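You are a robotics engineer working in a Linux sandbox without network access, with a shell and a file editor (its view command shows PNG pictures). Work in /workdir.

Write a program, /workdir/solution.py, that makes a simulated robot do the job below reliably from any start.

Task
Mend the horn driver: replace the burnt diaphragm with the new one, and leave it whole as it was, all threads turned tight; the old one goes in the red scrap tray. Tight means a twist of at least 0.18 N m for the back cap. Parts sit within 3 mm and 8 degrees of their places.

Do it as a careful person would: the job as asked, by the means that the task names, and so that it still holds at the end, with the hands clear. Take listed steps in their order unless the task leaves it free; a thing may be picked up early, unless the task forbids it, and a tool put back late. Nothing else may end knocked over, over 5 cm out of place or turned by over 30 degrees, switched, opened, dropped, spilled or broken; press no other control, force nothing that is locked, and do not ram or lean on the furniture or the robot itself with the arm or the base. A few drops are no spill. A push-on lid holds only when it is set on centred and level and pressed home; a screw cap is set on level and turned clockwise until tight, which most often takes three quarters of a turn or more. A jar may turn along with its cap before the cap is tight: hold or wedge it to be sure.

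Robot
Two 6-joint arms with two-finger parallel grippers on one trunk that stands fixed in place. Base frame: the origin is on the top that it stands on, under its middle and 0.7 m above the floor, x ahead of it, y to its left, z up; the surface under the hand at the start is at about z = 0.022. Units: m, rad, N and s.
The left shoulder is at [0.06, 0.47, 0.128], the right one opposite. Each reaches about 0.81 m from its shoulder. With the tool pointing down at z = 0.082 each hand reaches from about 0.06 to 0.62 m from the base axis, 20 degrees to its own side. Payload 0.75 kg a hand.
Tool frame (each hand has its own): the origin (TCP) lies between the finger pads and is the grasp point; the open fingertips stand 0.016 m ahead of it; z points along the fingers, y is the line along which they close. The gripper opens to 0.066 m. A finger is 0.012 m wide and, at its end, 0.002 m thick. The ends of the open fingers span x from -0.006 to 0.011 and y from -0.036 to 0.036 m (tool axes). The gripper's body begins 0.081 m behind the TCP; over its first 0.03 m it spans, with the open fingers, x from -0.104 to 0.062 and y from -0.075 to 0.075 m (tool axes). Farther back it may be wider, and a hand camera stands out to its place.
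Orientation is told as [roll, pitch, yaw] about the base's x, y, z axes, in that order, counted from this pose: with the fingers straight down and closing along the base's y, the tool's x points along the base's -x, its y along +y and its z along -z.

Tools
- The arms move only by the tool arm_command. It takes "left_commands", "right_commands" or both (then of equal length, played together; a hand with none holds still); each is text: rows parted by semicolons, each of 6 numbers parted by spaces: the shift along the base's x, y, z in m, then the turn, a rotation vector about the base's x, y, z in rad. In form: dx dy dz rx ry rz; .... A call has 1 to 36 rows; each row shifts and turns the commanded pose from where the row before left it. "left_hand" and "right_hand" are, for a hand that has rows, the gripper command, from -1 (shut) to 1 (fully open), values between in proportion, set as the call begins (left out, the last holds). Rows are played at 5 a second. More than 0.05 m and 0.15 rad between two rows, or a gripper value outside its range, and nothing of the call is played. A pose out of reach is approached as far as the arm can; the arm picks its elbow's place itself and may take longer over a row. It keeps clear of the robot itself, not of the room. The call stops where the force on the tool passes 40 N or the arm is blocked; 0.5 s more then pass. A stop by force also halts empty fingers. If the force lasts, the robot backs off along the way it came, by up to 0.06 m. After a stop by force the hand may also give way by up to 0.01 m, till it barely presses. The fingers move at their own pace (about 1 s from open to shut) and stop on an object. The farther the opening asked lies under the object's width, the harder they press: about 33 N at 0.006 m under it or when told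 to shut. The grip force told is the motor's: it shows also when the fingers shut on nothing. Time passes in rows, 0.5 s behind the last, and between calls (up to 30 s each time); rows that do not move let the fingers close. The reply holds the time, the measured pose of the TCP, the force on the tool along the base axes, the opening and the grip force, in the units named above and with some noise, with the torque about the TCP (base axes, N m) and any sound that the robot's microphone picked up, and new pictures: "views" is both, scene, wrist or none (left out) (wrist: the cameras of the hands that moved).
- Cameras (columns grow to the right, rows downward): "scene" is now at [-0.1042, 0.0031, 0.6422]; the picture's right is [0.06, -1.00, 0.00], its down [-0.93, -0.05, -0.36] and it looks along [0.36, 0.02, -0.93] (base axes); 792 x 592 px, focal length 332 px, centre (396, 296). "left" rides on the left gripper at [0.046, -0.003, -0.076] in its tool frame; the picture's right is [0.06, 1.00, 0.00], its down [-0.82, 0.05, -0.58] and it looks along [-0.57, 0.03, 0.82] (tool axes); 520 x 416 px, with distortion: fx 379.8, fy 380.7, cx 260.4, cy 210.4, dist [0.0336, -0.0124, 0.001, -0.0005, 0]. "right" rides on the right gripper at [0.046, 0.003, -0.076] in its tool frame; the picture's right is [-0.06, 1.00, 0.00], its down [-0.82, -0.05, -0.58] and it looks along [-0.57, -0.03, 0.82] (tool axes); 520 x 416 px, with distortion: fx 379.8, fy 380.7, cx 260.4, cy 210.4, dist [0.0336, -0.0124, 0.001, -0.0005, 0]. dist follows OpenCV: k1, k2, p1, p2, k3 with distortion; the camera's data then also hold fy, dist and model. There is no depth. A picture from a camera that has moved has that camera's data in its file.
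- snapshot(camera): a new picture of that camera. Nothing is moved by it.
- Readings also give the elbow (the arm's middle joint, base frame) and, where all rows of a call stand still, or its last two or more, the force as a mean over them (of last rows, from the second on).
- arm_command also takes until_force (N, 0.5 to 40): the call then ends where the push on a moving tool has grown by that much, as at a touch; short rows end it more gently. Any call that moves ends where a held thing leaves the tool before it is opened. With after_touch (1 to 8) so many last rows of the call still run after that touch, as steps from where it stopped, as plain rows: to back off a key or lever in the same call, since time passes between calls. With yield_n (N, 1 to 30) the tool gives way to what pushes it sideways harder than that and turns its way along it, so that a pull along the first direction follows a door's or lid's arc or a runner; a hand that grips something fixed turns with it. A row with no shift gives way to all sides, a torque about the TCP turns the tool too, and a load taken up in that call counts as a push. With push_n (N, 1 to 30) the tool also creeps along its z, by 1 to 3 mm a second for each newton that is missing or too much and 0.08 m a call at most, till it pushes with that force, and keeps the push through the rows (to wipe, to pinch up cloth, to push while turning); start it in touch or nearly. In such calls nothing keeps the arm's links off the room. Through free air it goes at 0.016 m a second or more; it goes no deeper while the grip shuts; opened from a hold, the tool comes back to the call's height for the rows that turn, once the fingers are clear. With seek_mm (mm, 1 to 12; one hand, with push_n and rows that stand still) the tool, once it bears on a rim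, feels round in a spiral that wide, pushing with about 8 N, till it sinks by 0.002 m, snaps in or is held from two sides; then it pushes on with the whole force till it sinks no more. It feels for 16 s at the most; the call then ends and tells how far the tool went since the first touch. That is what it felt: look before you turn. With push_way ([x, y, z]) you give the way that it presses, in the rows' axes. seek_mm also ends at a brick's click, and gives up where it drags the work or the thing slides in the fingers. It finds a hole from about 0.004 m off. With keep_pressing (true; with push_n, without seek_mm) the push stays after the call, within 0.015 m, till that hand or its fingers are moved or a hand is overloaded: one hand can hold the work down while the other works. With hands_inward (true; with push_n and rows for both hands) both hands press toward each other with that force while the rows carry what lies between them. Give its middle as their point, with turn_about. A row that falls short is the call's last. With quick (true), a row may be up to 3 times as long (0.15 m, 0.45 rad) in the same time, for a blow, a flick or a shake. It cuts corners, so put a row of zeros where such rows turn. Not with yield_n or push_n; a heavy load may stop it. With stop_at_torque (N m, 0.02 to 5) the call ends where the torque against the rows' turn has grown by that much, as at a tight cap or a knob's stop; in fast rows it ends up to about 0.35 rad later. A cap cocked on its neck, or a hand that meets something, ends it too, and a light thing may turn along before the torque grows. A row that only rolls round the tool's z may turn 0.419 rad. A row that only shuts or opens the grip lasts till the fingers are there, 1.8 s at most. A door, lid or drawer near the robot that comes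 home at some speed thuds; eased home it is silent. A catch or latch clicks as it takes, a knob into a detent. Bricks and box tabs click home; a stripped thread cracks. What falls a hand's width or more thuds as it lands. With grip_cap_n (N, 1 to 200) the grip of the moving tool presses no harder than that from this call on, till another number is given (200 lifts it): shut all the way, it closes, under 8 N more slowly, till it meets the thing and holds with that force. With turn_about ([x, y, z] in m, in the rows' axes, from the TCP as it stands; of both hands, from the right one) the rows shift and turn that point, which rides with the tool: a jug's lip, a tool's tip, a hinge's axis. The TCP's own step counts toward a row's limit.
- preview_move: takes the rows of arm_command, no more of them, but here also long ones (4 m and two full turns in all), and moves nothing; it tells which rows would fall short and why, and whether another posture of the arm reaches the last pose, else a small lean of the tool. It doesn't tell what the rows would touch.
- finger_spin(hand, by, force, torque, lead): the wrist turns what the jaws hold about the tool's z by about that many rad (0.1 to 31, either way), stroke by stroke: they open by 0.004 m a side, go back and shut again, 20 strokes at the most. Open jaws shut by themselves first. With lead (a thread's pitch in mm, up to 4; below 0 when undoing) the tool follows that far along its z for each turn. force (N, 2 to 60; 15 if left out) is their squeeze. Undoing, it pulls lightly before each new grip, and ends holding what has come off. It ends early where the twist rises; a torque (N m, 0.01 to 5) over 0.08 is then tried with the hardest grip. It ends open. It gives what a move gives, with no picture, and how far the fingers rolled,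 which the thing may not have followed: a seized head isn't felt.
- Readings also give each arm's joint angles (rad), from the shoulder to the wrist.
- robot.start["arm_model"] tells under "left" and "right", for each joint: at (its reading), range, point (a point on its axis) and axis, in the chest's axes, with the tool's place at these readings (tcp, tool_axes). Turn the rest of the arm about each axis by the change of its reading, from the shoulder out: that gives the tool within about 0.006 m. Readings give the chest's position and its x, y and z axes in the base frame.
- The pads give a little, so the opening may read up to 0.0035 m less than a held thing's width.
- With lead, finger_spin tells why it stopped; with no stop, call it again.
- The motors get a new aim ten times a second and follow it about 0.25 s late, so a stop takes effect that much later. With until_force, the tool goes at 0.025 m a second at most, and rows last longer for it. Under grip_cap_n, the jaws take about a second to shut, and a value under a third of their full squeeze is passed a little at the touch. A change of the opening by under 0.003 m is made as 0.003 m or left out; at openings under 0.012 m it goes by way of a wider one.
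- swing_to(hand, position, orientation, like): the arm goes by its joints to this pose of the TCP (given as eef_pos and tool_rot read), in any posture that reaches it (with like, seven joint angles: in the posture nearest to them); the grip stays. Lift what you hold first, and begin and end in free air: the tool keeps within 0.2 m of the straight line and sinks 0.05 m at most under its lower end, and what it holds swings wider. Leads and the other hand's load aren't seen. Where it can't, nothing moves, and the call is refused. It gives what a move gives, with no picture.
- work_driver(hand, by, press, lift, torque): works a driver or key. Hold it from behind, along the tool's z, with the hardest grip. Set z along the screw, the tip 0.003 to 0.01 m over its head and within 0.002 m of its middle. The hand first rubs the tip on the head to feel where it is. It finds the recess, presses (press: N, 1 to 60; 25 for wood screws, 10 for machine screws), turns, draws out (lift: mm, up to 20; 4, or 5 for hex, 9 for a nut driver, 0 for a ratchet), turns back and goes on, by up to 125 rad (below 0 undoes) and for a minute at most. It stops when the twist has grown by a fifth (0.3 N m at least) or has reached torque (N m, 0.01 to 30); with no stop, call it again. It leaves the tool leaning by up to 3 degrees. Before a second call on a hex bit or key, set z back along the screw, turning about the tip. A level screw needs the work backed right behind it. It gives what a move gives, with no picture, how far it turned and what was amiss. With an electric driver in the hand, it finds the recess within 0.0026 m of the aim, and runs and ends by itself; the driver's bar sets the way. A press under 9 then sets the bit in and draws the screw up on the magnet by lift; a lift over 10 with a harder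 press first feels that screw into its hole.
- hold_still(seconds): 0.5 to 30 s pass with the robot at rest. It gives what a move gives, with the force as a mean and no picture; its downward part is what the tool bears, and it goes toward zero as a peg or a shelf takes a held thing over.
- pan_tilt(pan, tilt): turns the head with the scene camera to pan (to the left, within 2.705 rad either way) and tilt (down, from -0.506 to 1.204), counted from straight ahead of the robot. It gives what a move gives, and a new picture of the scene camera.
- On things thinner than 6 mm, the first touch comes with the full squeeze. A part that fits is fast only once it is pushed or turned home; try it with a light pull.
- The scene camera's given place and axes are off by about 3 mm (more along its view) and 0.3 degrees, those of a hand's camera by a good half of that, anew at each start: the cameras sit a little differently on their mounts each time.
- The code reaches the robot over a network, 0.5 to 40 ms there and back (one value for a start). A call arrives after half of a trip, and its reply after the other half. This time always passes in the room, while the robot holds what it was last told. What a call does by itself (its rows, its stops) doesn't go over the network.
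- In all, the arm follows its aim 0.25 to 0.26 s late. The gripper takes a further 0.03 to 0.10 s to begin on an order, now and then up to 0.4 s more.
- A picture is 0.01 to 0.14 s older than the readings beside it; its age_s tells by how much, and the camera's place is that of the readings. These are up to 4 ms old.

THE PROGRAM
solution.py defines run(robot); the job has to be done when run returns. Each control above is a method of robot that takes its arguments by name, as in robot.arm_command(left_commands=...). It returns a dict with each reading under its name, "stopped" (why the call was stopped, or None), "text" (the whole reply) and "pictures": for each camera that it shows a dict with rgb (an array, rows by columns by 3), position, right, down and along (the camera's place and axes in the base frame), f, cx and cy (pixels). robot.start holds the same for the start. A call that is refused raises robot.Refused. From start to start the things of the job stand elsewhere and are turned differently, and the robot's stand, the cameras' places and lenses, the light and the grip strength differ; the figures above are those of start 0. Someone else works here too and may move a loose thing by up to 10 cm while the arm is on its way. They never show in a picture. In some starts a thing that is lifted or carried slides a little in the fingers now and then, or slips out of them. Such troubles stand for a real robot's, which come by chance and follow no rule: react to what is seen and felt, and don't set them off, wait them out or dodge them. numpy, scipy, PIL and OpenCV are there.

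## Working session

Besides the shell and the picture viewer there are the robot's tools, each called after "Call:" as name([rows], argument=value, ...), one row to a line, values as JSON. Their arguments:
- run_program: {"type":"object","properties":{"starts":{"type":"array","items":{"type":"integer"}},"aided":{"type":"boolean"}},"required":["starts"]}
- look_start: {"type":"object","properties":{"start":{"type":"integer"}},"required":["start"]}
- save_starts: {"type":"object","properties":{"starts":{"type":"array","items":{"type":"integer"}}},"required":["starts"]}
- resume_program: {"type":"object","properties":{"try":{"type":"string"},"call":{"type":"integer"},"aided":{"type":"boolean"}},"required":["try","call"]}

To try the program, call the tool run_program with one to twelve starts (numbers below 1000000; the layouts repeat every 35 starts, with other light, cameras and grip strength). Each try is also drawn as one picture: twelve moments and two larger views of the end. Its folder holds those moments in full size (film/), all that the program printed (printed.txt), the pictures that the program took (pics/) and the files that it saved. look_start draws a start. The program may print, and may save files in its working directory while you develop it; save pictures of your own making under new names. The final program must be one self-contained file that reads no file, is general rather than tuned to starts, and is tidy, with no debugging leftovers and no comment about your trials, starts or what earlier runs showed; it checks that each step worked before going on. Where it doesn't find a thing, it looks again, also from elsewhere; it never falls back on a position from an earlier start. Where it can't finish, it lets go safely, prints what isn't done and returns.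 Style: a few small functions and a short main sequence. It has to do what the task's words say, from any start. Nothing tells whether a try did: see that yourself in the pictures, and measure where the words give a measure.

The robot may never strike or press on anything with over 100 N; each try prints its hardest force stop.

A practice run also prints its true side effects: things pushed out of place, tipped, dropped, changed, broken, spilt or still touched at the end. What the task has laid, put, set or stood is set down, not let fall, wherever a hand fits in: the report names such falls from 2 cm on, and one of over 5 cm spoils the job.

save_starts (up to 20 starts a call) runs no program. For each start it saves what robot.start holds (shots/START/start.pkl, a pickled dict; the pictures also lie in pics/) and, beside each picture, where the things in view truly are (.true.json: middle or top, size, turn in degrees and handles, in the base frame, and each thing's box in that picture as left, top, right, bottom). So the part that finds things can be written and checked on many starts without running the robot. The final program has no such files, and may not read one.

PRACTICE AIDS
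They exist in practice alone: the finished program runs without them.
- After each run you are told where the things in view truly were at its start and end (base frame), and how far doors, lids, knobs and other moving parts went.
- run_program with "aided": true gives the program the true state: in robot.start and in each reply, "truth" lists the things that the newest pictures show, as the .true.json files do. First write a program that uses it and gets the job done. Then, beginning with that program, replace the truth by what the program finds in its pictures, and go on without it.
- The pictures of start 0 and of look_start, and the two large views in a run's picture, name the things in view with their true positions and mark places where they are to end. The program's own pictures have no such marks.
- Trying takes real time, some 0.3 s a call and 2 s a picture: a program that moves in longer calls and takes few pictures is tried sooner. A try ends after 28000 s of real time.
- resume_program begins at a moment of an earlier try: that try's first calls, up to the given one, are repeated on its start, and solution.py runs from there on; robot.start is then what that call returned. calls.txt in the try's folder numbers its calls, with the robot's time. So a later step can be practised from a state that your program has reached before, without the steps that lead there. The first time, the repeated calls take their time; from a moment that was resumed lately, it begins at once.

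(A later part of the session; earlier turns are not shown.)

View /workdir/dev/z.png

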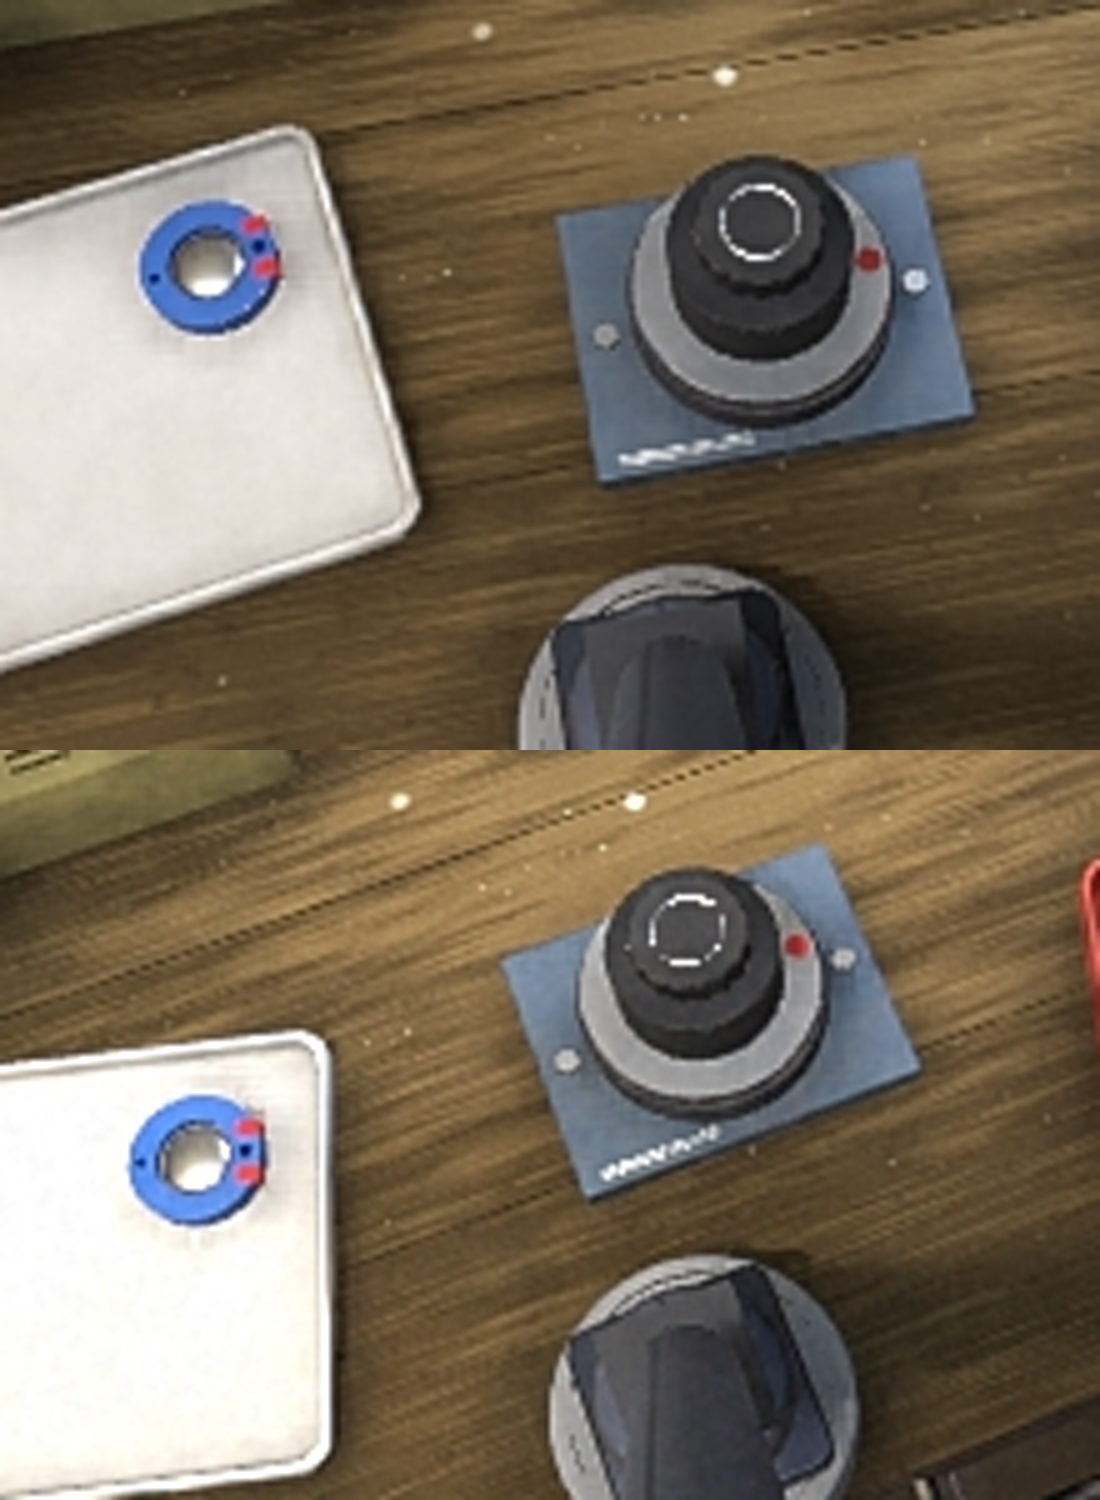

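```bash
cd /workdir; cat > dev/base0.py <<'E'
import numpy as np, cv2, pickle
from scipy.spatial.transform import Rotation as Rot
DOWN = np.diag([-1.0, 1.0, -1.0])
class B:
    def __init__(s, robot):
        s.r = robot; s.last = robot.start; s.log=[]
    def call(s, name, show=True, **kw):
        try:
            o = getattr(s.r, name)(**kw)
        except s.r.Refused as e:
            print('REFUSED', name, e); return None
        if 'left_eef_pos' in o or 'right_eef_pos' in o: s.last = {**s.last, **o}
        s.log.append((name, kw, {k:v for k,v in o.items()}))
        if show: print('>>', name, {k:(v if not isinstance(v,str) else v[:60]) for k,v in kw.items()}); print(o['text'])
        return o
    def pos(s,h): return np.array(s.last[h+'_eef_pos'])
    def rot(s,h): return Rot.from_euler('xyz', s.last[h+'_tool_rot'])
    def step(s,h,d,rv=(0,0,0),speed=0.03,still=0,show=True,**kw):
        d=np.array(d,float); rv=np.array(rv,float)
        n=int(max(1,np.ceil(np.linalg.norm(d)/speed),np.ceil(np.linalg.norm(rv)/0.12)))
        rows=[np.r_[d,rv]/n]*n+[np.zeros(6)]*still
        txt='; '.join(' '.join(f'{x:.5f}' for x in r) for r in rows)
        return s.call('arm_command',show=show,**{h+'_commands':txt},**kw)
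    def goto(s,h,p,rpy=(0,0,0),**kw):
        rv=(Rot.from_euler('xyz',rpy)*s.rot(h).inv()).as_rotvec()
        return s.step(h,np.array(p)-s.pos(h),rv,**kw)
    def save(s,name='log.pkl'):
        pickle.dump(s.log,open(name,'wb'))
E
cat dev/base0.py > solution.py; cat >> solution.py <<'E'
def run(robot):
    b=B(robot)
    print(robot.start.get('truth'))
    b.call('pan_tilt',pan=0.0,tilt=1.2)
    b.goto('left',[0.17,0.15,0.2])
    b.goto('left',[0.15,0.133,0.09],views='wrist')
    b.goto('left',[0.175,0.133,0.06],views='wrist')
    b.goto('left',[0.179,0.133,0.04],views='both')
    b.goto('left',[0.17,0.25,0.2])
    b.goto('right',[0.18,-0.15,0.26])
    b.goto('right',[0.12,-0.05,0.2],views='wrist')
    b.goto('right',[0.12,-0.05,0.15],views='both')
    b.goto('right',[0.14,-0.05,0.12],views='wrist')
    b.step('right',[0,0,0],views='wrist')
    b.step('right',[0,0,0])
    b.step('right',[0,0,0],right_hand=0.0,still=4,views='wrist')
    b.step('right',[0,0,0],right_hand=-1,still=4,views='wrist')
    b.step('right',[0,0,0],right_hand=1,still=4)
    b.step('right',[0.001,0,0])
    b.step('right',[0.001,0,0])
    b.step('right',[0.001,0,0])
    b.step('right',[0.001,0,0])
    b.step('right',[-0.001,0,0])
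    b.step('right',[-0.001,0,0])
    b.step('right',[-0.001,0,0])
    b.step('right',[-0.001,0,0])
    b.save()
E
```

```text
(no output)
```

Call:
run_program(starts=[0], aided=true)

```text
start 0: the program ran to its end; ended at 27 s after 23 calls; force stops 0; side effects: none; picture: runs/003_start0/film.png
truly, at the start (base frame, m): new diaphragm middle [0.179, 0.133, 0.01], turned -109.0 degrees; back cap middle [0.14, -0.05, 0.067], turned -90.0 degrees; scrap top [0.091, -0.221, 0.004], turned -114.0 degrees; radio volume knob middle [0.341, 0.11, 0.106], turned to 0.0 degrees (shut 0.0, open 270.0); radio tuning knob middle [0.341, 0.133, 0.106], turned to 0.0 degrees (shut 0.0, open 270.0); radio tone knob middle [0.341, 0.156, 0.106], turned to 0.0 degrees (shut 0.0, open 270.0); amplifier board middle [0.356, -0.003, 0.066], turned -90.0 degrees; blue amplifier lead middle [0.401, 0.009, 0.054]; three-inch woofer middle [0.399, -0.056, 0.067], turned -78.0 degrees; subwoofer cabinet middle [0.407, -0.373, 0.109], turned -54.0 degrees; small transformer middle [0.468, -0.007, 0.063], turned -132.0 degrees; terminal tag middle [0.364, -0.082, 0.051], turned -40.0 degrees; square speaker box middle [0.405, -0.047, 0.026], turned -90.0 degrees; short cream wire middle [0.409, -0.099, 0.051], turned -90.0 degrees; red crocodile clip middle [0.482, -0.046, 0.053], turned 118.0 degrees; portable radio middle [0.365, 0.196, 0.057], turned -90.0 degrees
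truly, at the end (base frame, m): new diaphragm middle [0.179, 0.133, 0.01], turned -109.0 degrees; back cap middle [0.14, -0.05, 0.067], turned -90.0 degrees; scrap top [0.091, -0.221, 0.004], turned -114.0 degrees; horn driver magnet middle [0.14, -0.05, 0.036], turned -90.0 degrees; white parts tray middle [0.158, 0.181, 0.007], turned -109.0 degrees; red scrap tray middle [0.091, -0.221, 0.013], turned -114.0 degrees; radio tone knob middle [0.341, 0.156, 0.106], turned to 0.0 degrees (shut 0.0, open 270.0); radio tuning knob middle [0.341, 0.133, 0.106], turned to 0.0 degrees (shut 0.0, open 270.0); amplifier board middle [0.356, -0.003, 0.066], turned -90.0 degrees; right bench drawer middle [0.125, -0.12, -0.103], slid to 0.0 (shut 0.0, open 0.28); radio volume knob middle [0.341, 0.11, 0.106], turned to 0.0 degrees (shut 0.0, open 270.0); portable radio middle [0.365, 0.196, 0.057], turned -90.0 degrees; three-inch woofer middle [0.399, -0.056, 0.067], turned -78.0 degrees; square speaker box middle [0.405, -0.047, 0.026], turned -90.0 degrees; blue cable hank middle [0.433, 0.256, 0.062], turned -90.0 degrees; new four-inch woofer middle [0.31, 0.45, 0.024], turned -90.0 degrees
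truly, parts that move: radio volume knob turns from 0 (shut) to 270 (open) degrees: 0 at the start, 0 to 0 on the way, 0 at the end; radio tuning knob turns from 0 (shut) to 270 (open) degrees: 0 at the start, 0 to 0 on the way, 0 at the end; radio tone knob turns from 0 (shut) to 270 (open) degrees: 0 at the start, 0 to 0 on the way, 0 at the end; left bench drawer slides from 0 (shut) to 280 (open) mm: 0 at the start, 0 to 0 on the way, 0 at the end; right bench drawer slides from 0 (shut) to 280 (open) mm: 0 at the start, 0 to 0 on the way, 0 at the end
ft_moment: [-0.04, -0.04, 0.01]
left_gripper_width: 0.066
left_grip_force: 0.0
left_joint angles: [1.107, -0.358, 0.0, 2.047, 0.005, 1.47, 1.107]
left_elbow: [0.0381, 0.5139, 0.4301]
right_eef_pos: [0.1438, -0.0513, 0.1149]
right_tool_rot: [-0.01, 0.005, 0.0]
right_contact_force: [-0.6, -4.1, -1.3]
right_moment: [0.06, -0.03, -0.01]
right_gripper_width: 0.066
right_grip_force: 0.2
right_joint angles: [1.372, 0.284, 0.0, 1.573, 0.003, 1.295, 1.37]
right_elbow: [0.0881, -0.3319, 0.3992]
right joints allow a turn about the tool's z of: [1.571, -4.363]
chest position: [0.0001, 0.0002, 0.128]
chest axes: [[1.0, 0.0, 0.0], [0.0, 1.0, 0.0], [0.0, 0.0, 1.0]]
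head pan, tilt: [-0.002, 1.201]
>> arm_command {'right_commands': '-0.00100 0.00000 0.00000 0.00000 0.00000 0.00000'}
clock: 26.7
left_eef_pos: [0.1691, 0.2503, 0.1947]
left_tool_rot: [0.014, 0.011, 0.002]
left_contact_force: [0.2, -1.0, 0.5]
left_moment: [-0.05, 0.01, 0.02]
left_gripper_width: 0.066
left_grip_force: 0.0
left_joint angles: [1.107, -0.358, 0.0, 2.046, 0.005, 1.47, 1.107]
left_elbow: [0.0381, 0.5139, 0.4301]
right_eef_pos: [0.1437, -0.0512, 0.1149]
right_tool_rot: [-0.009, 0.005, 0.0]
right_contact_force: [-1.4, -3.8, -1.1]
right_moment: [0.03, -0.05, -0.02]
right_gripper_width: 0.066
right_grip_force: 0.1
right_joint angles: [1.372, 0.284, 0.0, 1.573, 0.003, 1.295, 1.37]
right_elbow: [0.0881, -0.3319, 0.3992]
right joints allow a turn about the tool's z of: [1.571, -4.363]
chest position: [0.0001, 0.0002, 0.128]
chest axes: [[1.0, 0.0, 0.0], [0.0, 1.0, 0.0], [0.0, 0.0, 1.0]]
head pan, tilt: [-0.002, 1.201]
>> arm_command {'right_commands': '-0.00100 0.00000 0.00000 0.00000 0.00000 0.00000'}
clock: 27.5
left_eef_pos: [0.1691, 0.2503, 0.1947]
left_tool_rot: [0.012, 0.011, 0.002]
left_contact_force: [1.0, -1.4, -0.2]
left_moment: [-0.04, -0.06, 0.0]
left_gripper_width: 0.066
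left_grip_force: 0.1
left_joint angles: [1.107, -0.358, 0.0, 2.046, 0.005, 1.47, 1.107]
left_elbow: [0.0381, 0.5139, 0.4301]
right_eef_pos: [0.1423, -0.0508, 0.115]
right_tool_rot: [-0.009, 0.005, 0.002]
right_contact_force: [-0.3, -4.0, 0.1]
right_moment: [0.07, -0.08, 0.05]
right_gripper_width: 0.066
right_grip_force: 0.0
right_joint angles: [1.375, 0.284, 0.0, 1.573, 0.003, 1.295, 1.372]
right_elbow: [0.0869, -0.3311, 0.3989]
right joints allow a turn about the tool's z of: [1.571, -4.363]
chest position: [0.0001, 0.0002, 0.128]
chest axes: [[1.0, 0.0, 0.0], [0.0, 1.0, 0.0], [0.0, 0.0, 1.0]]
head pan, tilt: [-0.002, 1.201]
```

```bash
cd /workdir; ls -R runs/003_start0 | head -80; cat runs/003_start0/calls.txt | cut -c1-200; grep -E '^>>|eef_pos|tool_rot|contact_force|clock' runs/003_start0/printed.txt | cut -c1-150 | paste - - - - - - - - | sed 's/left_//g;s/right_//g' | cut -c1-400
```

```text
runs/003_start0:
calls.txt
film
film.png
log.pkl
pics
printed.txt
solution.py

runs/003_start0/film:
00_0s.png
01_1s.png
02_1s.png
03_6s.png
04_12s.png
05_12s.png
06_13s.png
07_13s.png
08_19s.png
09_24s.png
10_24s.png
11_27s.png

runs/003_start0/pics:
000_left.json
000_left.png
000_right.json
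000_right.png
000_scene.json
000_scene.png
001_scene.json
001_scene.png
003_left.json
003_left.png
004_left.json
004_left.png
005_left.json
005_left.png
005_scene.json
005_scene.png
008_right.json
008_right.png
010_right.json
010_right.png
010_scene.json
010_scene.png
011_right.json
011_right.png
012_right.json
012_right.png
014_right.json
014_right.png
015_right.json
015_right.png
1 1.1 s pan_tilt
2 3.1 s arm_command
3 4.4 s arm_command
4 5.4 s arm_command
5 6.1 s arm_command
6 8.1 s arm_command
7 10.3 s arm_command
8 11.8 s arm_command
9 12.8 s arm_command
10 13.8 s arm_command
11 14.5 s arm_command
12 15.3 s arm_command
13 17.2 s arm_command
14 19.2 s arm_command
15 21.5 s arm_command
16 22.3 s arm_command
17 23.0 s arm_command
18 23.8 s arm_command
19 24.5 s arm_command
20 25.2 s arm_command
21 26.0 s arm_command
22 26.7 s arm_command
23 27.5 s arm_command
>> pan_tilt {'pan': 0.0, 'tilt': 1.2}	clock: 1.1	eef_pos: [0.3492, 0.0455, 0.2257]	tool_rot: [0.017, 0.012, -0.005]	contact_force: [-5.8, 6.4, -3.9]	eef_pos: [0.3226, -0.3186, 0.2658]	tool_rot: [-0.003, 0.007, 0.002]	contact_force: [2.5, 1.3, 3.2]
>> arm_command {'commands': '-0.02560 0.01493 -0.00367 -0.00243 -0.00171 0.00073; -0.0256'}	clock: 3.1	eef_pos: [0.1722, 0.1495, 0.2012]	tool_rot: [0.009, -0.003, 0.001]	contact_force: [1.5, -4.5, 1.6]	eef_pos: [0.3225, -0.3186, 0.2658]	tool_rot: [-0.003, 0.007, 0.002]	contact_force: [1.6, 0.0, -0.1]
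>> arm_command {'commands': '-0.00555 -0.00412 -0.02780 -0.00225 0.00075 -0.00025; -0.005', 'views': 'wrist'}	clock: 4.4	eef_pos: [0.148, 0.1349, 0.0964]	tool_rot: [-0.019, -0.012, -0.004]	contact_force: [0.3, -0.7, 2.2]	eef_pos: [0.3225, -0.3186, 0.2658]	tool_rot: [-0.003, 0.007, 0.002]	contact_force: [0.5, -0.2, 0.0]
>> arm_command {'commands': '0.01350 -0.00095 -0.01820 0.00951 0.00598 0.00206; 0.01350 -', 'views': 'wrist'}	clock: 5.4	eef_pos: [0.1745, 0.1342, 0.061]	tool_rot: [-0.005, -0.002, -0.002]	contact_force: [0.4, -1.4, 1.8]	eef_pos: [0.3225, -0.3186, 0.2658]	tool_rot: [-0.003, 0.007, 0.002]	contact_force: [0.6, 0.5, -0.2]
>> arm_command {'commands': '0.00450 -0.00120 -0.02100 0.00500 0.00199 0.00200', 'views': 'both'}	clock: 6.1	eef_pos: [0.1786, 0.1312, 0.0403]	tool_rot: [0.0, 0.0, 0.007]	contact_force: [0.3, -0.4, 2.0]	eef_pos: [0.3225, -0.3186, 0.2658]	tool_rot: [-0.003, 0.007, 0.002]	contact_force: [-0.1, -0.1, 0.5]
>> arm_command {'commands': '-0.00123 0.01697 0.02281 0.00000 0.00000 -0.00100; -0.00123 '}	clock: 8.1	eef_pos: [0.1688, 0.2509, 0.1915]	tool_rot: [0.021, 0.015, 0.002]	contact_force: [-1.1, 0.1, -1.8]	eef_pos: [0.3225, -0.3186, 0.2658]	tool_rot: [-0.003, 0.007, 0.002]	contact_force: [0.7, 0.0, 0.6]
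>> arm_command {'commands': '-0.01781 0.02107 -0.00072 0.00038 -0.00087 -0.00025; -0.0178'}	clock: 10.3	eef_pos: [0.1684, 0.251, 0.1922]	tool_rot: [0.019, 0.014, 0.002]	contact_force: [-0.6, -0.3, -2.0]	eef_pos: [0.179, -0.153, 0.2594]	tool_rot: [-0.01, 0.002, 0.003]	contact_force: [-1.2, -3.7, -3.1]
>> arm_command {'commands': '-0.01180 0.02060 -0.01188 0.00200 -0.00040 -0.00060; -0.0118', 'views': 'wrist'}	clock: 11.8	eef_pos: [0.1685, 0.2508, 0.1926]	tool_rot: [0.019, 0.014, 0.002]	contact_force: [-0.1, -0.5, -2.1]	eef_pos: [0.1182, -0.0513, 0.1995]	tool_rot: [-0.011, -0.004, 0.001]	contact_force: [-0.7, -3.9, -1.3]
>> arm_command {'commands': '0.00090 0.00065 -0.02475 0.00550 0.00200 -0.00049; 0.00090 0', 'views': 'both'}	clock: 12.8	eef_pos: [0.169, 0.2507, 0.1928]	tool_rot: [0.019, 0.014, 0.002]	contact_force: [0.0, -0.6, -1.6]	eef_pos: [0.1212, -0.047, 0.1544]	tool_rot: [0.016, -0.009, -0.002]	contact_force: [0.4, 0.4, 2.4]
>> arm_command {'commands': '0.00940 -0.00150 -0.01720 -0.00800 0.00451 0.00096; 0.00940 ', 'views': 'wrist'}	clock: 13.8	eef_pos: [0.169, 0.2506, 0.193]	tool_rot: [0.017, 0.014, 0.002]	contact_force: [0.9, -1.2, -1.3]	eef_pos: [0.1398, -0.0506, 0.1192]	tool_rot: [0.007, -0.002, -0.002]	contact_force: [0.2, 0.3, 1.9]
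>> arm_command {'commands': '0.00000 0.00000 0.00000 0.00000 0.00000 0.00000', 'views': 'wrist'}	clock: 14.5	eef_pos: [0.1691, 0.2506, 0.1931]	tool_rot: [0.017, 0.014, 0.002]	contact_force: [-0.2, -0.7, -2.0]	eef_pos: [0.1397, -0.0507, 0.1188]	tool_rot: [0.007, 0.0, -0.002]	contact_force: [0.9, 0.6, 1.7]
>> arm_command {'commands': '0.00000 0.00000 0.00000 0.00000 0.00000 0.00000'}	clock: 15.3	eef_pos: [0.1691, 0.2505, 0.1933]	tool_rot: [0.018, 0.012, 0.002]	contact_force: [-0.4, -0.9, -1.7]	eef_pos: [0.1396, -0.0508, 0.1188]	tool_rot: [0.007, 0.0, -0.002]	contact_force: [1.1, 1.3, 1.7]
>> arm_command {'commands': '0.00000 0.00000 0.00000 0.00000 0.00000 0.00000; 0.00000 0.0', 'hand': 0.0, 'views': 'wrist'}	clock: 17.2	eef_pos: [0.1691, 0.2505, 0.1937]	tool_rot: [0.016, 0.012, 0.002]	contact_force: [0.0, -0.9, -1.8]	eef_pos: [0.1393, -0.0517, 0.1161]	tool_rot: [-0.003, 0.001, -0.002]	contact_force: [-0.5, -1.9, -0.4]
>> arm_command {'commands': '0.00000 0.00000 0.00000 0.00000 0.00000 0.00000; 0.00000 0.0', 'hand': -1, 'views': 'wrist'}	clock: 19.2	eef_pos: [0.1691, 0.2504, 0.194]	tool_rot: [0.016, 0.012, 0.002]	contact_force: [-0.1, -2.0, -0.9]	eef_pos: [0.1392, -0.0516, 0.1158]	tool_rot: [-0.003, 0.001, 0.0]	contact_force: [-1.2, 1.5, 0.9]
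>> arm_command {'commands': '0.00000 0.00000 0.00000 0.00000 0.00000 0.00000; 0.00000 0.0', 'hand': 1}	clock: 21.5	eef_pos: [0.1692, 0.2501, 0.1943]	tool_rot: [0.014, 0.012, 0.002]	contact_force: [0.8, -1.0, -1.2]	eef_pos: [0.1391, -0.0521, 0.1156]	tool_rot: [-0.007, 0.003, 0.002]	contact_force: [-1.1, -3.9, 0.0]
>> arm_command {'commands': '0.00100 0.00000 0.00000 0.00000 0.00000 0.00000'}	clock: 22.3	eef_pos: [0.1692, 0.2501, 0.1944]	tool_rot: [0.014, 0.012, 0.002]	contact_force: [0.4, -0.6, -0.5]	eef_pos: [0.1394, -0.0525, 0.1155]	tool_rot: [-0.009, 0.005, 0.002]	contact_force: [-1.3, -5.6, -1.2]
>> arm_command {'commands': '0.00100 0.00000 0.00000 0.00000 0.00000 0.00000'}	clock: 23.0	eef_pos: [0.1692, 0.2501, 0.1945]	tool_rot: [0.014, 0.012, 0.002]	contact_force: [0.1, -0.3, -0.9]	eef_pos: [0.1416, -0.0524, 0.1151]	tool_rot: [-0.01, 0.005, 0.002]	contact_force: [-1.4, -5.8, -1.1]
>> arm_command {'commands': '0.00100 0.00000 0.00000 0.00000 0.00000 0.00000'}	clock: 23.8	eef_pos: [0.1693, 0.2501, 0.1946]	tool_rot: [0.014, 0.011, 0.002]	contact_force: [0.0, -0.7, -0.1]	eef_pos: [0.1417, -0.0523, 0.1151]	tool_rot: [-0.01, 0.005, 0.002]	contact_force: [-1.5, -4.1, -0.3]
>> arm_command {'commands': '0.00100 0.00000 0.00000 0.00000 0.00000 0.00000'}	clock: 24.5	eef_pos: [0.1693, 0.2501, 0.1947]	tool_rot: [0.014, 0.011, 0.002]	contact_force: [0.8, -2.0, -1.0]	eef_pos: [0.1434, -0.0527, 0.1142]	tool_rot: [-0.012, 0.005, 0.002]	contact_force: [0.2, -4.6, -1.2]
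>> arm_command {'commands': '-0.00100 0.00000 0.00000 0.00000 0.00000 0.00000'}	clock: 25.2	eef_pos: [0.1693, 0.2501, 0.1947]	tool_rot: [0.014, 0.011, 0.002]	contact_force: [0.2, -0.6, -1.0]	eef_pos: [0.144, -0.0515, 0.1148]	tool_rot: [-0.01, 0.005, 0.002]	contact_force: [-0.8, -4.8, -0.6]
>> arm_command {'commands': '-0.00100 0.00000 0.00000 0.00000 0.00000 0.00000'}	clock: 26.0	eef_pos: [0.1693, 0.2501, 0.1948]	tool_rot: [0.014, 0.011, 0.002]	contact_force: [1.0, -1.3, -1.1]	eef_pos: [0.1438, -0.0513, 0.1149]	tool_rot: [-0.01, 0.005, 0.0]	contact_force: [-0.6, -4.1, -1.3]
>> arm_command {'commands': '-0.00100 0.00000 0.00000 0.00000 0.00000 0.00000'}	clock: 26.7	eef_pos: [0.1691, 0.2503, 0.1947]	tool_rot: [0.014, 0.011, 0.002]	contact_force: [0.2, -1.0, 0.5]	eef_pos: [0.1437, -0.0512, 0.1149]	tool_rot: [-0.009, 0.005, 0.0]	contact_force: [-1.4, -3.8, -1.1]
>> arm_command {'commands': '-0.00100 0.00000 0.00000 0.00000 0.00000 0.00000'}	clock: 27.5	eef_pos: [0.1691, 0.2503, 0.1947]	tool_rot: [0.012, 0.011, 0.002]	contact_force: [1.0, -1.4, -0.2]	eef_pos: [0.1423, -0.0508, 0.115]	tool_rot: [-0.009, 0.005, 0.002]	contact_force: [-0.3, -4.0, 0.1]
```

View /workdir/runs/003_start0/film.png

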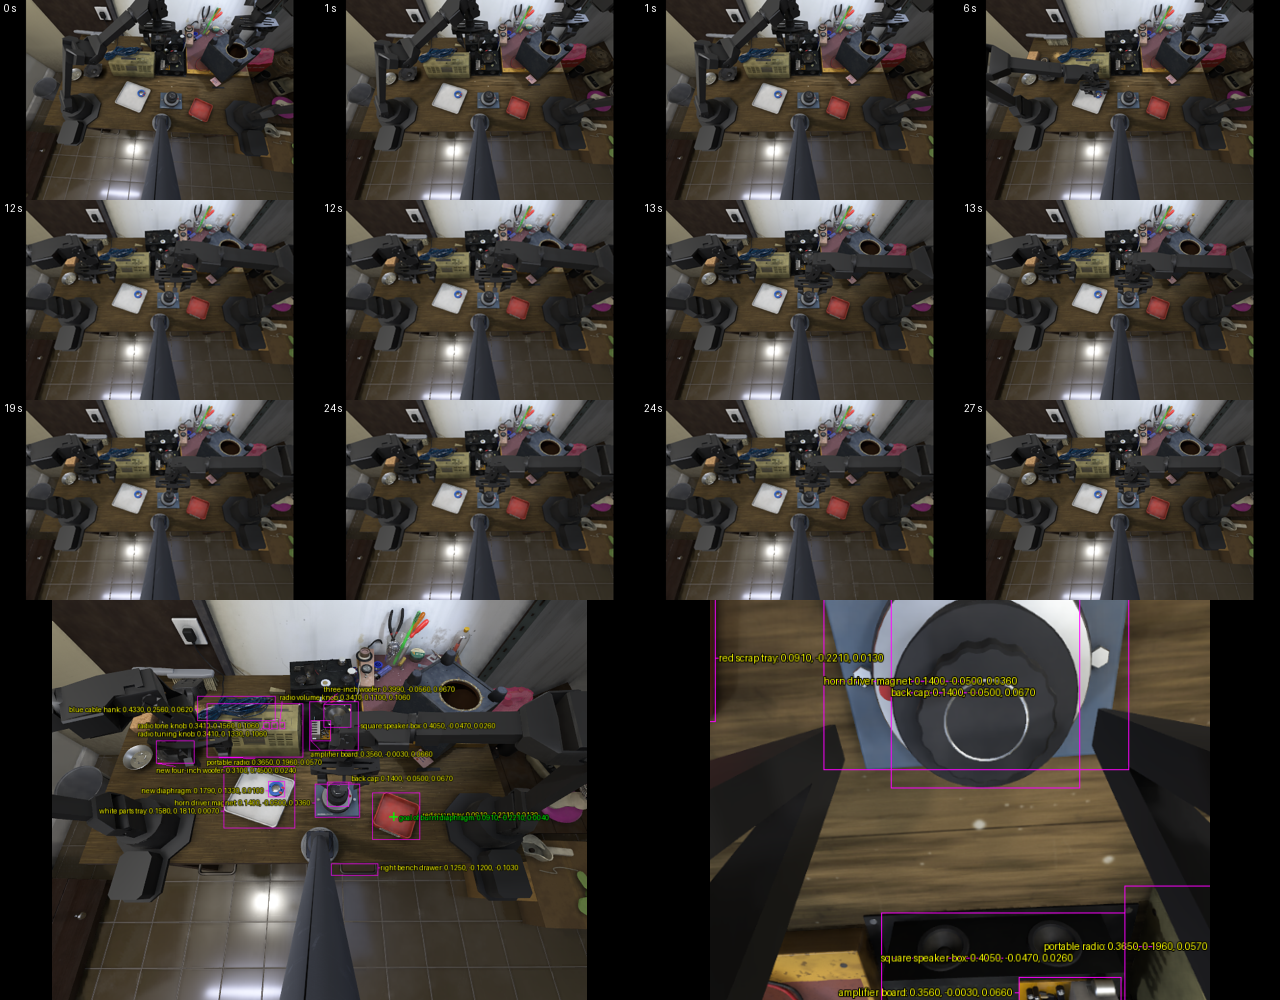

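```bash
cd /workdir; cat > dev/mont.py <<'E'
import sys,cv2,numpy as np,glob,os
def mont(files,out,cols=3,scale=1.0,crop=None):
    t=[]
    for f in files:
        im=cv2.imread(f) if isinstance(f,str) else f
        if crop: im=im[crop[1]:crop[3],crop[0]:crop[2]]
        im=cv2.resize(im,None,fx=scale,fy=scale,interpolation=cv2.INTER_CUBIC if scale>1 else cv2.INTER_AREA)
        if isinstance(f,str): cv2.putText(im,os.path.basename(f)[:-4],(3,14),0,0.5,(0,255,255),1)
        t.append(im)
    h=max(i.shape[0] for i in t); w=max(i.shape[1] for i in t)
    t=[np.pad(i,((0,h-i.shape[0]),(0,w-i.shape[1]),(0,0))) for i in t]
    while len(t)%cols: t.append(np.zeros_like(t[0]))
    cv2.imwrite(out,np.vstack([np.hstack(t[i:i+cols]) for i in range(0,len(t),cols)]))
if __name__=='__main__':
    import argparse
    p=argparse.ArgumentParser(); p.add_argument('f',nargs='+'); p.add_argument('-c',type=int,default=3); p.add_argument('-s',type=float,default=1); p.add_argument('-o',default='/workdir/dev/z.png'); p.add_argument('-r',default=None)
    a=p.parse_args(); mont(a.f,a.o,a.c,a.s,[int(x) for x in a.r.split(',')] if a.r else None)
E
cd runs/003_start0/pics; python3 /workdir/dev/mont.py 003_left.png 004_left.png 005_left.png 008_right.png 010_right.png 011_right.png 014_right.png 015_right.png; cat 010_right.json; grep -i -m5 "allow" ../printed.txt
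```

```text
{"position": [0.0741, -0.0448, 0.2295], "right": [0.0609, 0.9981, 0.0167], "down": [0.812, -0.0592, 0.5807], "along": [0.5806, -0.0217, -0.8139], "f": 379.8, "cx": 260.4, "cy": 210.4, "fy": 380.7, "dist": [0.0336, -0.0124, 0.001, -0.0005, 0], "model": "radial", "age_s": 0.089}left joints allow a turn about the tool's z of: [4.189, -1.745]
left joints allow a turn about the tool's z of: [4.363, -1.745]
left joints allow a turn about the tool's z of: [4.189, -1.745]
left joints allow a turn about the tool's z of: [4.189, -1.745]
left joints allow a turn about the tool's z of: [4.014, -1.92]
```

View /workdir/dev/z.png

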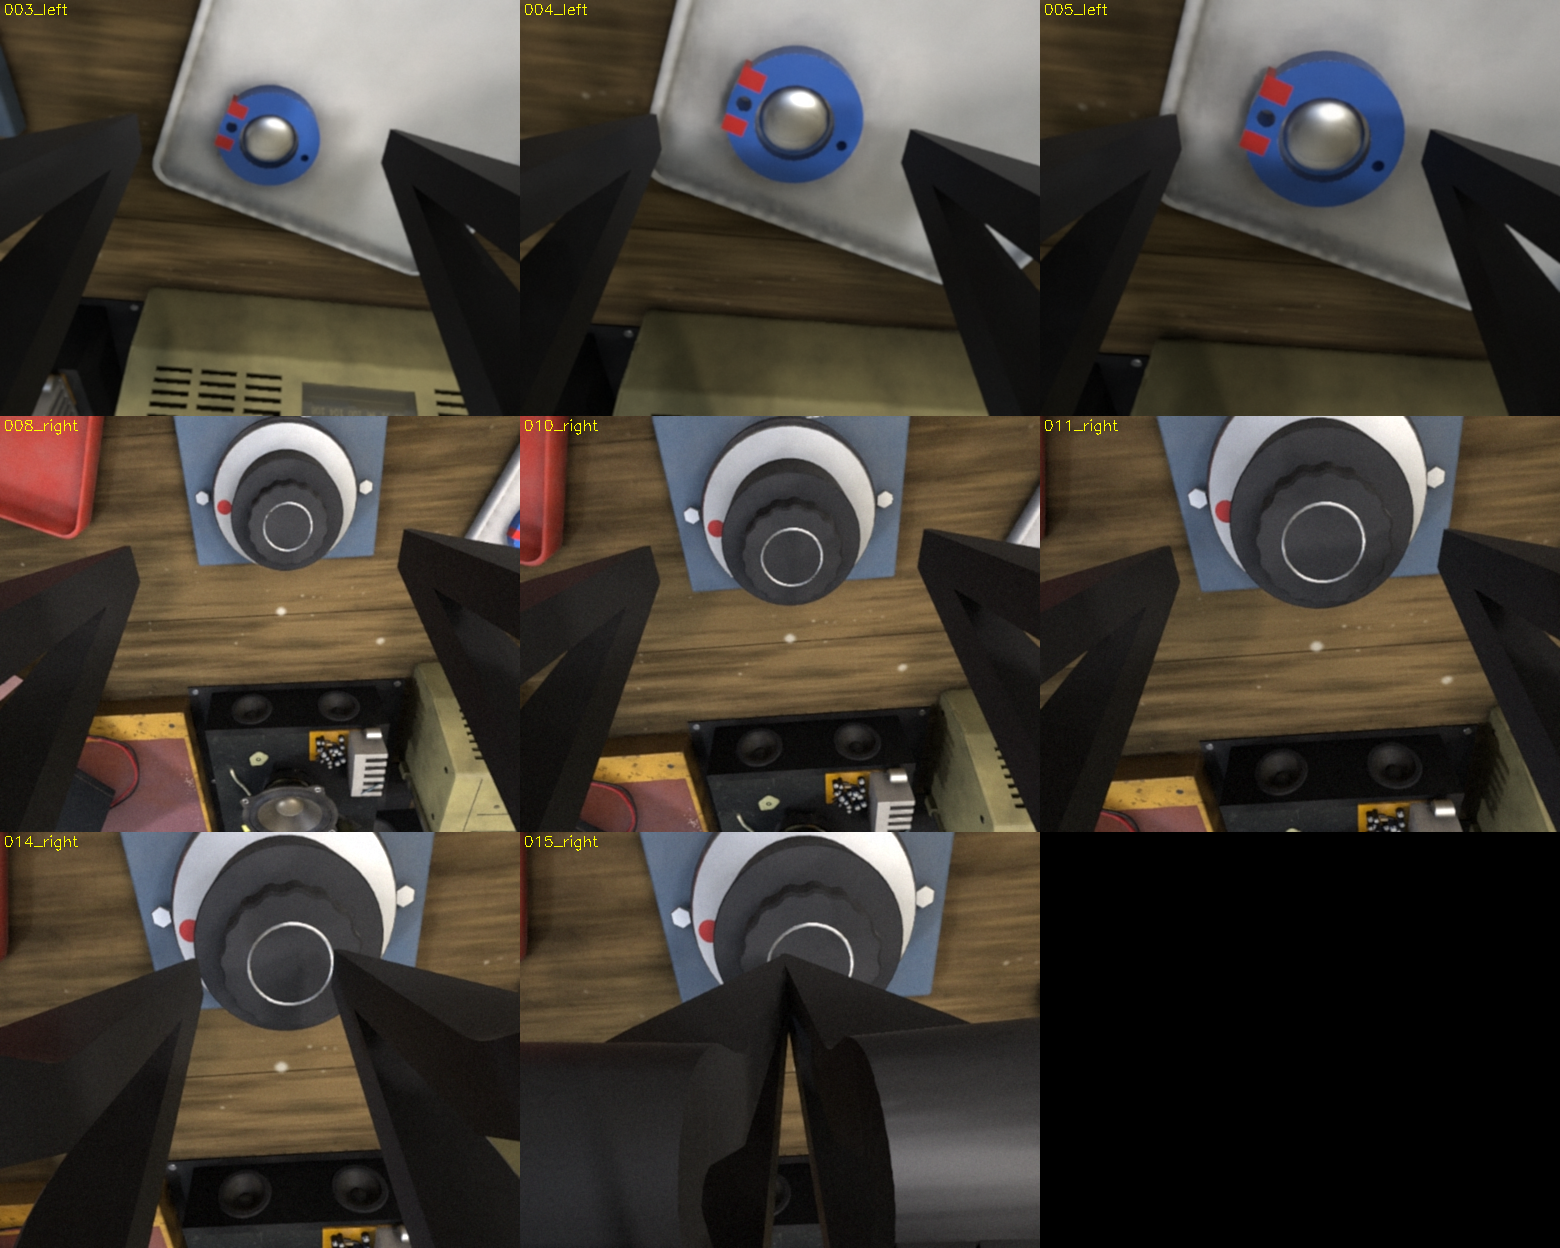

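```bash
cd /workdir; cat > dev/g1.py <<'E'
import cv2,numpy as np,json
from scipy.optimize import least_squares
def load(f):
    j=json.load(open(f+'.json')); j['rgb']=cv2.imread(f+'.png')[:,:,::-1].copy(); return j
def rays(p,uv):
    K=np.array([[p['f'],0,p['cx']],[0,p.get('fy',p['f']),p['cy']],[0,0,1]])
    n=cv2.undistortPoints(np.array(uv,float).reshape(-1,1,2),K,np.array(p.get('dist',[0]*5),float)).reshape(-1,2)
    R=np.array([p['right'],p['down'],p['along']])
    return np.c_[n,np.ones(len(n))]@R
def plane(p,uv,z):
    r=rays(p,uv); o=np.array(p['position']); return o+r*((z-o[2])/r[:,2])[:,None]
if __name__=='__main__':
  for n,c in [('008',(288,110)),('010',(272,140)),('011',(284,126))]:
    p=load(f'runs/003_start0/pics/{n}_right')
    g=p['rgb'].mean(2); th=cv2.morphologyEx(g.astype(np.uint8),cv2.MORPH_TOPHAT,np.ones((5,5)))
    v,u=np.nonzero(th>30); r=np.hypot(u-c[0],v-c[1]); k=r<{'008':30,'010':36,'011':48}[n]
    P=plane(p,np.c_[u[k],v[k]],0.09)
    f=least_squares(lambda x:np.hypot(P[:,0]-x[0],P[:,1]-x[1])-x[2],[*P[:,:2].mean(0),0.012],loss='soft_l1',f_scale=3e-4)
    print(n,f.x,np.std(f.fun))
E
python3 dev/g1.py; cd runs/003_start0/pics; python3 /workdir/dev/mont.py 010_right.png 011_right.png -c 1 -s 3.5 -r 110,0,450,210;python3 /workdir/dev/mont.py 005_left.png -c 1 -s 4 -r 180,30,390,230 -o /workdir/dev/z2.png
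```

```text
008 [ 0.14209054 -0.03975304  0.01211304] 0.0004719300248954533
010 [ 0.14049629 -0.04202967  0.01211026] 0.00041653904772158374
011 [ 0.13817476 -0.04347701  0.01198191] 0.0003279880630811752
```

View /workdir/dev/z.png

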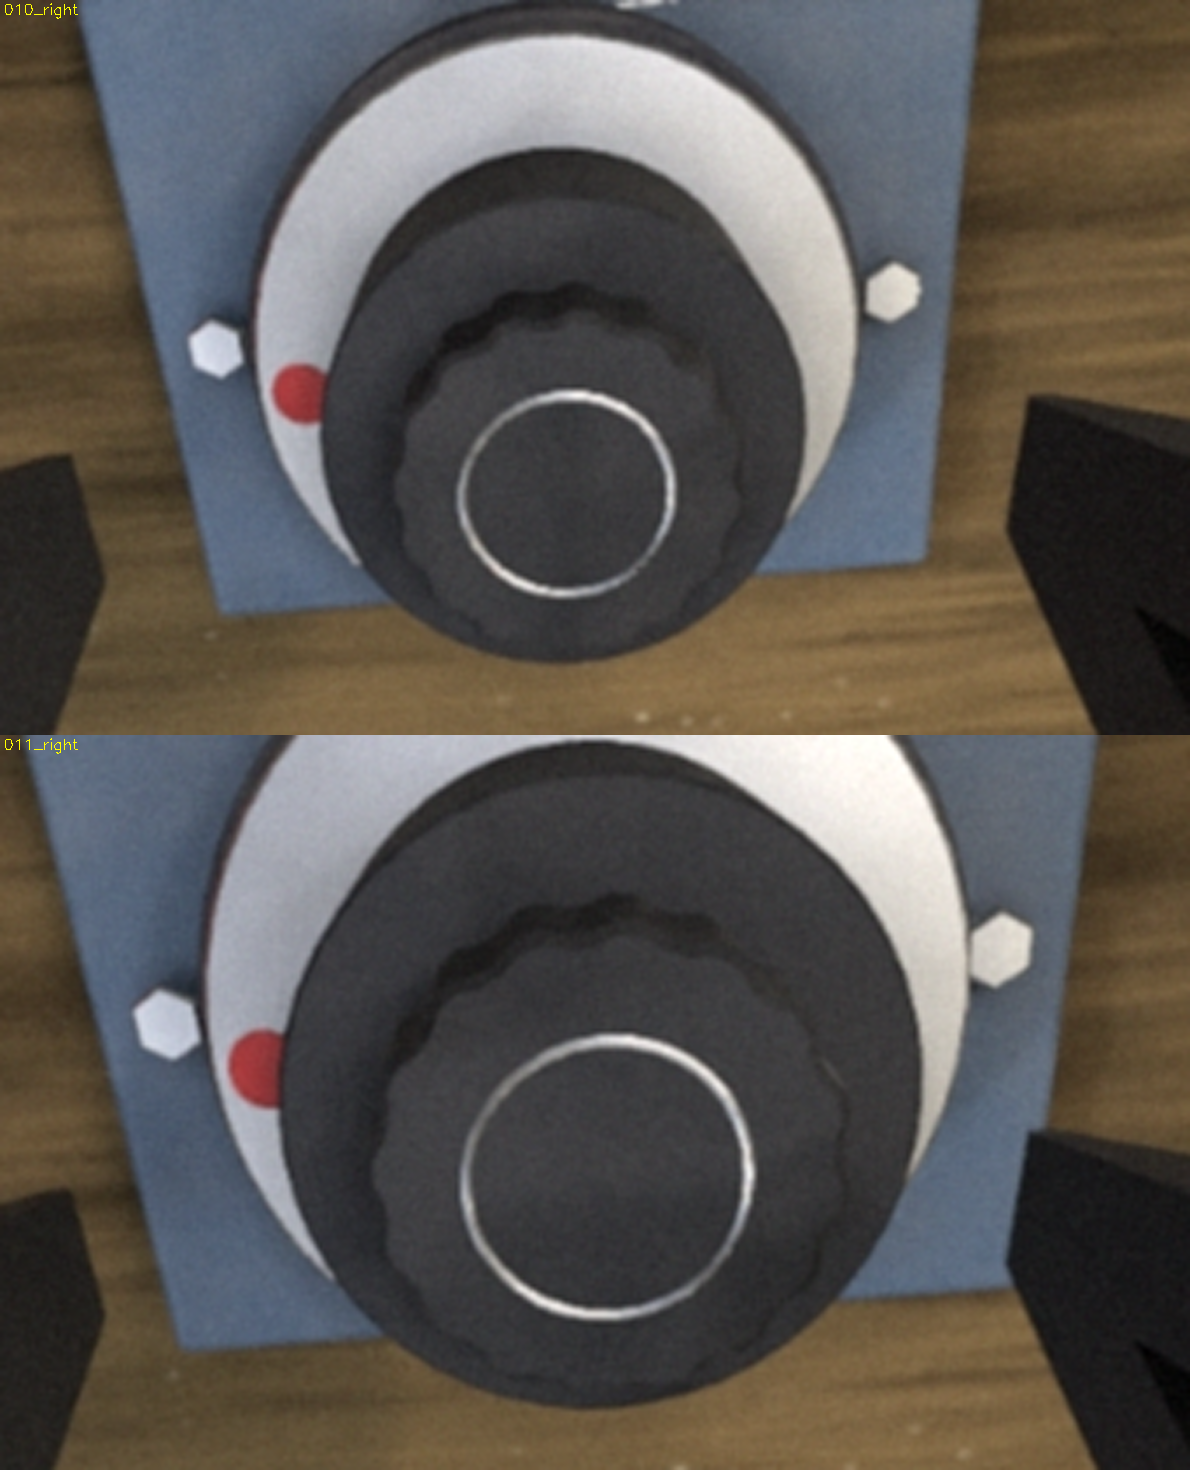

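View /workdir/dev/z2.png

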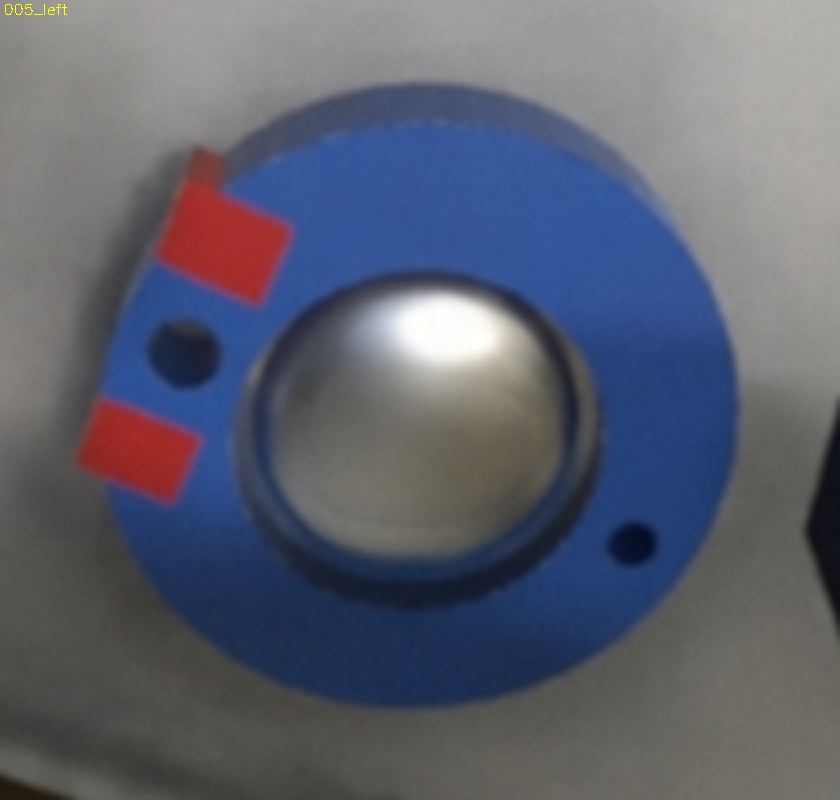

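```bash
cd /workdir; cat > dev/base0.py <<'E'
import numpy as np, cv2, pickle
from scipy.spatial.transform import Rotation as Rot
from scipy.optimize import least_squares
DOWN = np.diag([-1.0, 1.0, -1.0])
def rays(p,uv):
    K=np.array([[p['f'],0,p['cx']],[0,p.get('fy',p['f']),p['cy']],[0,0,1]])
    n=cv2.undistortPoints(np.array(uv,float).reshape(-1,1,2),K,np.array(p.get('dist',[0]*5),float)).reshape(-1,2)
    R=np.array([p['right'],p['down'],p['along']])
    return np.c_[n,np.ones(len(n))]@R
def plane(p,uv,z):
    r=rays(p,uv); o=np.array(p['position']); return o+r*((z-o[2])/r[:,2])[:,None]
class B:
    def __init__(s, robot):
        s.r = robot; s.last = dict(robot.start); s.log=[]; s.n=0
        s.cp={h:s.pos(h) for h in('left','right')}; s.cr={h:s.rot(h) for h in('left','right')}
    def call(s, name, show=True, **kw):
        try:
            o = getattr(s.r, name)(**kw)
        except s.r.Refused as e:
            print('REFUSED', name, e); return None
        s.n+=1
        s.last = {**s.last, **o}
        s.log.append((name, kw, {k:v for k,v in o.items()}))
        h=kw.get('hand') or ('left' if 'left_commands' in kw else 'right')
        if show:
            print(s.n,'>>', name, {k:v for k,v in kw.items() if 'commands' not in k}, 't',o.get('clock'), 'stopped',o.get('stopped'))
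            l=s.last
            print('    ',h,'cmd',s.cp[h].round(4),s.cr[h].as_euler('xyz').round(3),'pos',l[h+'_eef_pos'],l[h+'_tool_rot'],'F',l[h+'_contact_force'],'M',l[h+'_moment'],'w',l[h+'_gripper_width'],l[h+'_grip_force'])
            for t in o['text'].split('\n'):
                if not t.startswith(('left_','right_','chest','head pan','clock','left joints','right joints')): print('     #',t)
            for t in o.get('truth',[]) if isinstance(o.get('truth'),list) else []:
                if any(k in t['name'] for k in('diaphragm','back cap')): print('     T',{k:v for k,v in t.items() if k!='box'})
        return o
    def pos(s,h): return np.array(s.last[h+'_eef_pos'])
    def rot(s,h): return Rot.from_euler('xyz', s.last[h+'_tool_rot'])
    def step(s,h,d,rv=(0,0,0),speed=0.03,still=0,show=True,**kw):
        d=np.array(d,float); rv=np.array(rv,float)
        n=int(max(1,np.ceil(np.linalg.norm(d)/speed),np.ceil(np.linalg.norm(rv)/0.12)))
        rows=[np.r_[d,rv]/n]*n+[np.zeros(6)]*still
        txt='; '.join(' '.join(f'{x:.5f}' for x in r) for r in rows)
        s.cp[h]=s.cp[h]+d; s.cr[h]=Rot.from_rotvec(rv)*s.cr[h]
        return s.call('arm_command',show=show,**{h+'_commands':txt},**kw)
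    def goto(s,h,p,rpy=(0,0,0),**kw):
        R=rpy if isinstance(rpy,Rot) else Rot.from_euler('xyz',rpy)
        rv=(R*s.cr[h].inv()).as_rotvec()
        return s.step(h,np.array(p)-s.cp[h],rv,**kw)
    def sync(s,h): s.cp[h]=s.pos(h); s.cr[h]=s.rot(h)
    def save(s,name='log.pkl'):
        pickle.dump(s.log,open(name,'wb'))
E
cat dev/base0.py > solution.py; cat >> solution.py <<'E'
def ring(p):
    g=p['rgb'].mean(2); th=cv2.morphologyEx(g.astype(np.uint8),cv2.MORPH_TOPHAT,np.ones((5,5)))
    v,u=np.nonzero(th>30); P=plane(p,np.c_[u,v],0.09)
    P=P[np.hypot(P[:,0]-0.14,P[:,1]+0.045)<0.021]
    f=least_squares(lambda x:np.hypot(P[:,0]-x[0],P[:,1]-x[1])-x[2],[*P[:,:2].mean(0),0.012],loss='soft_l1',f_scale=3e-4)
    print('ring',f.x); return f.x
def run(robot):
    b=B(robot)
    T=(0.046,-0.045,0)
    b.goto('left',[0.17,0.25,0.22])
    b.goto('right',[0.18,-0.15,0.26])
    o=b.goto('right',[0.10,-0.05,0.2],T,views='wrist',still=2)
    o=b.goto('right',[0.11,-0.05,0.15],T,views='wrist',still=2); c=ring(o['pictures']['right'])
    o=b.goto('right',[c[0],c[1],0.12],T,views='wrist',still=2); c=ring(o['pictures']['right'])
    o=b.goto('right',[c[0],c[1],0.094],T,views='wrist',still=2,speed=0.01); c=ring(o['pictures']['right'])
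    b.step('right',[0,0,0],right_hand=-1,still=4,views='wrist')
    b.call('finger_spin',hand='right',by=-6.0,force=30,lead=-2)
    b.call('snapshot',camera='right')
    b.call('snapshot',camera='scene')
    b.save()
E
```

```text
(no output)
```

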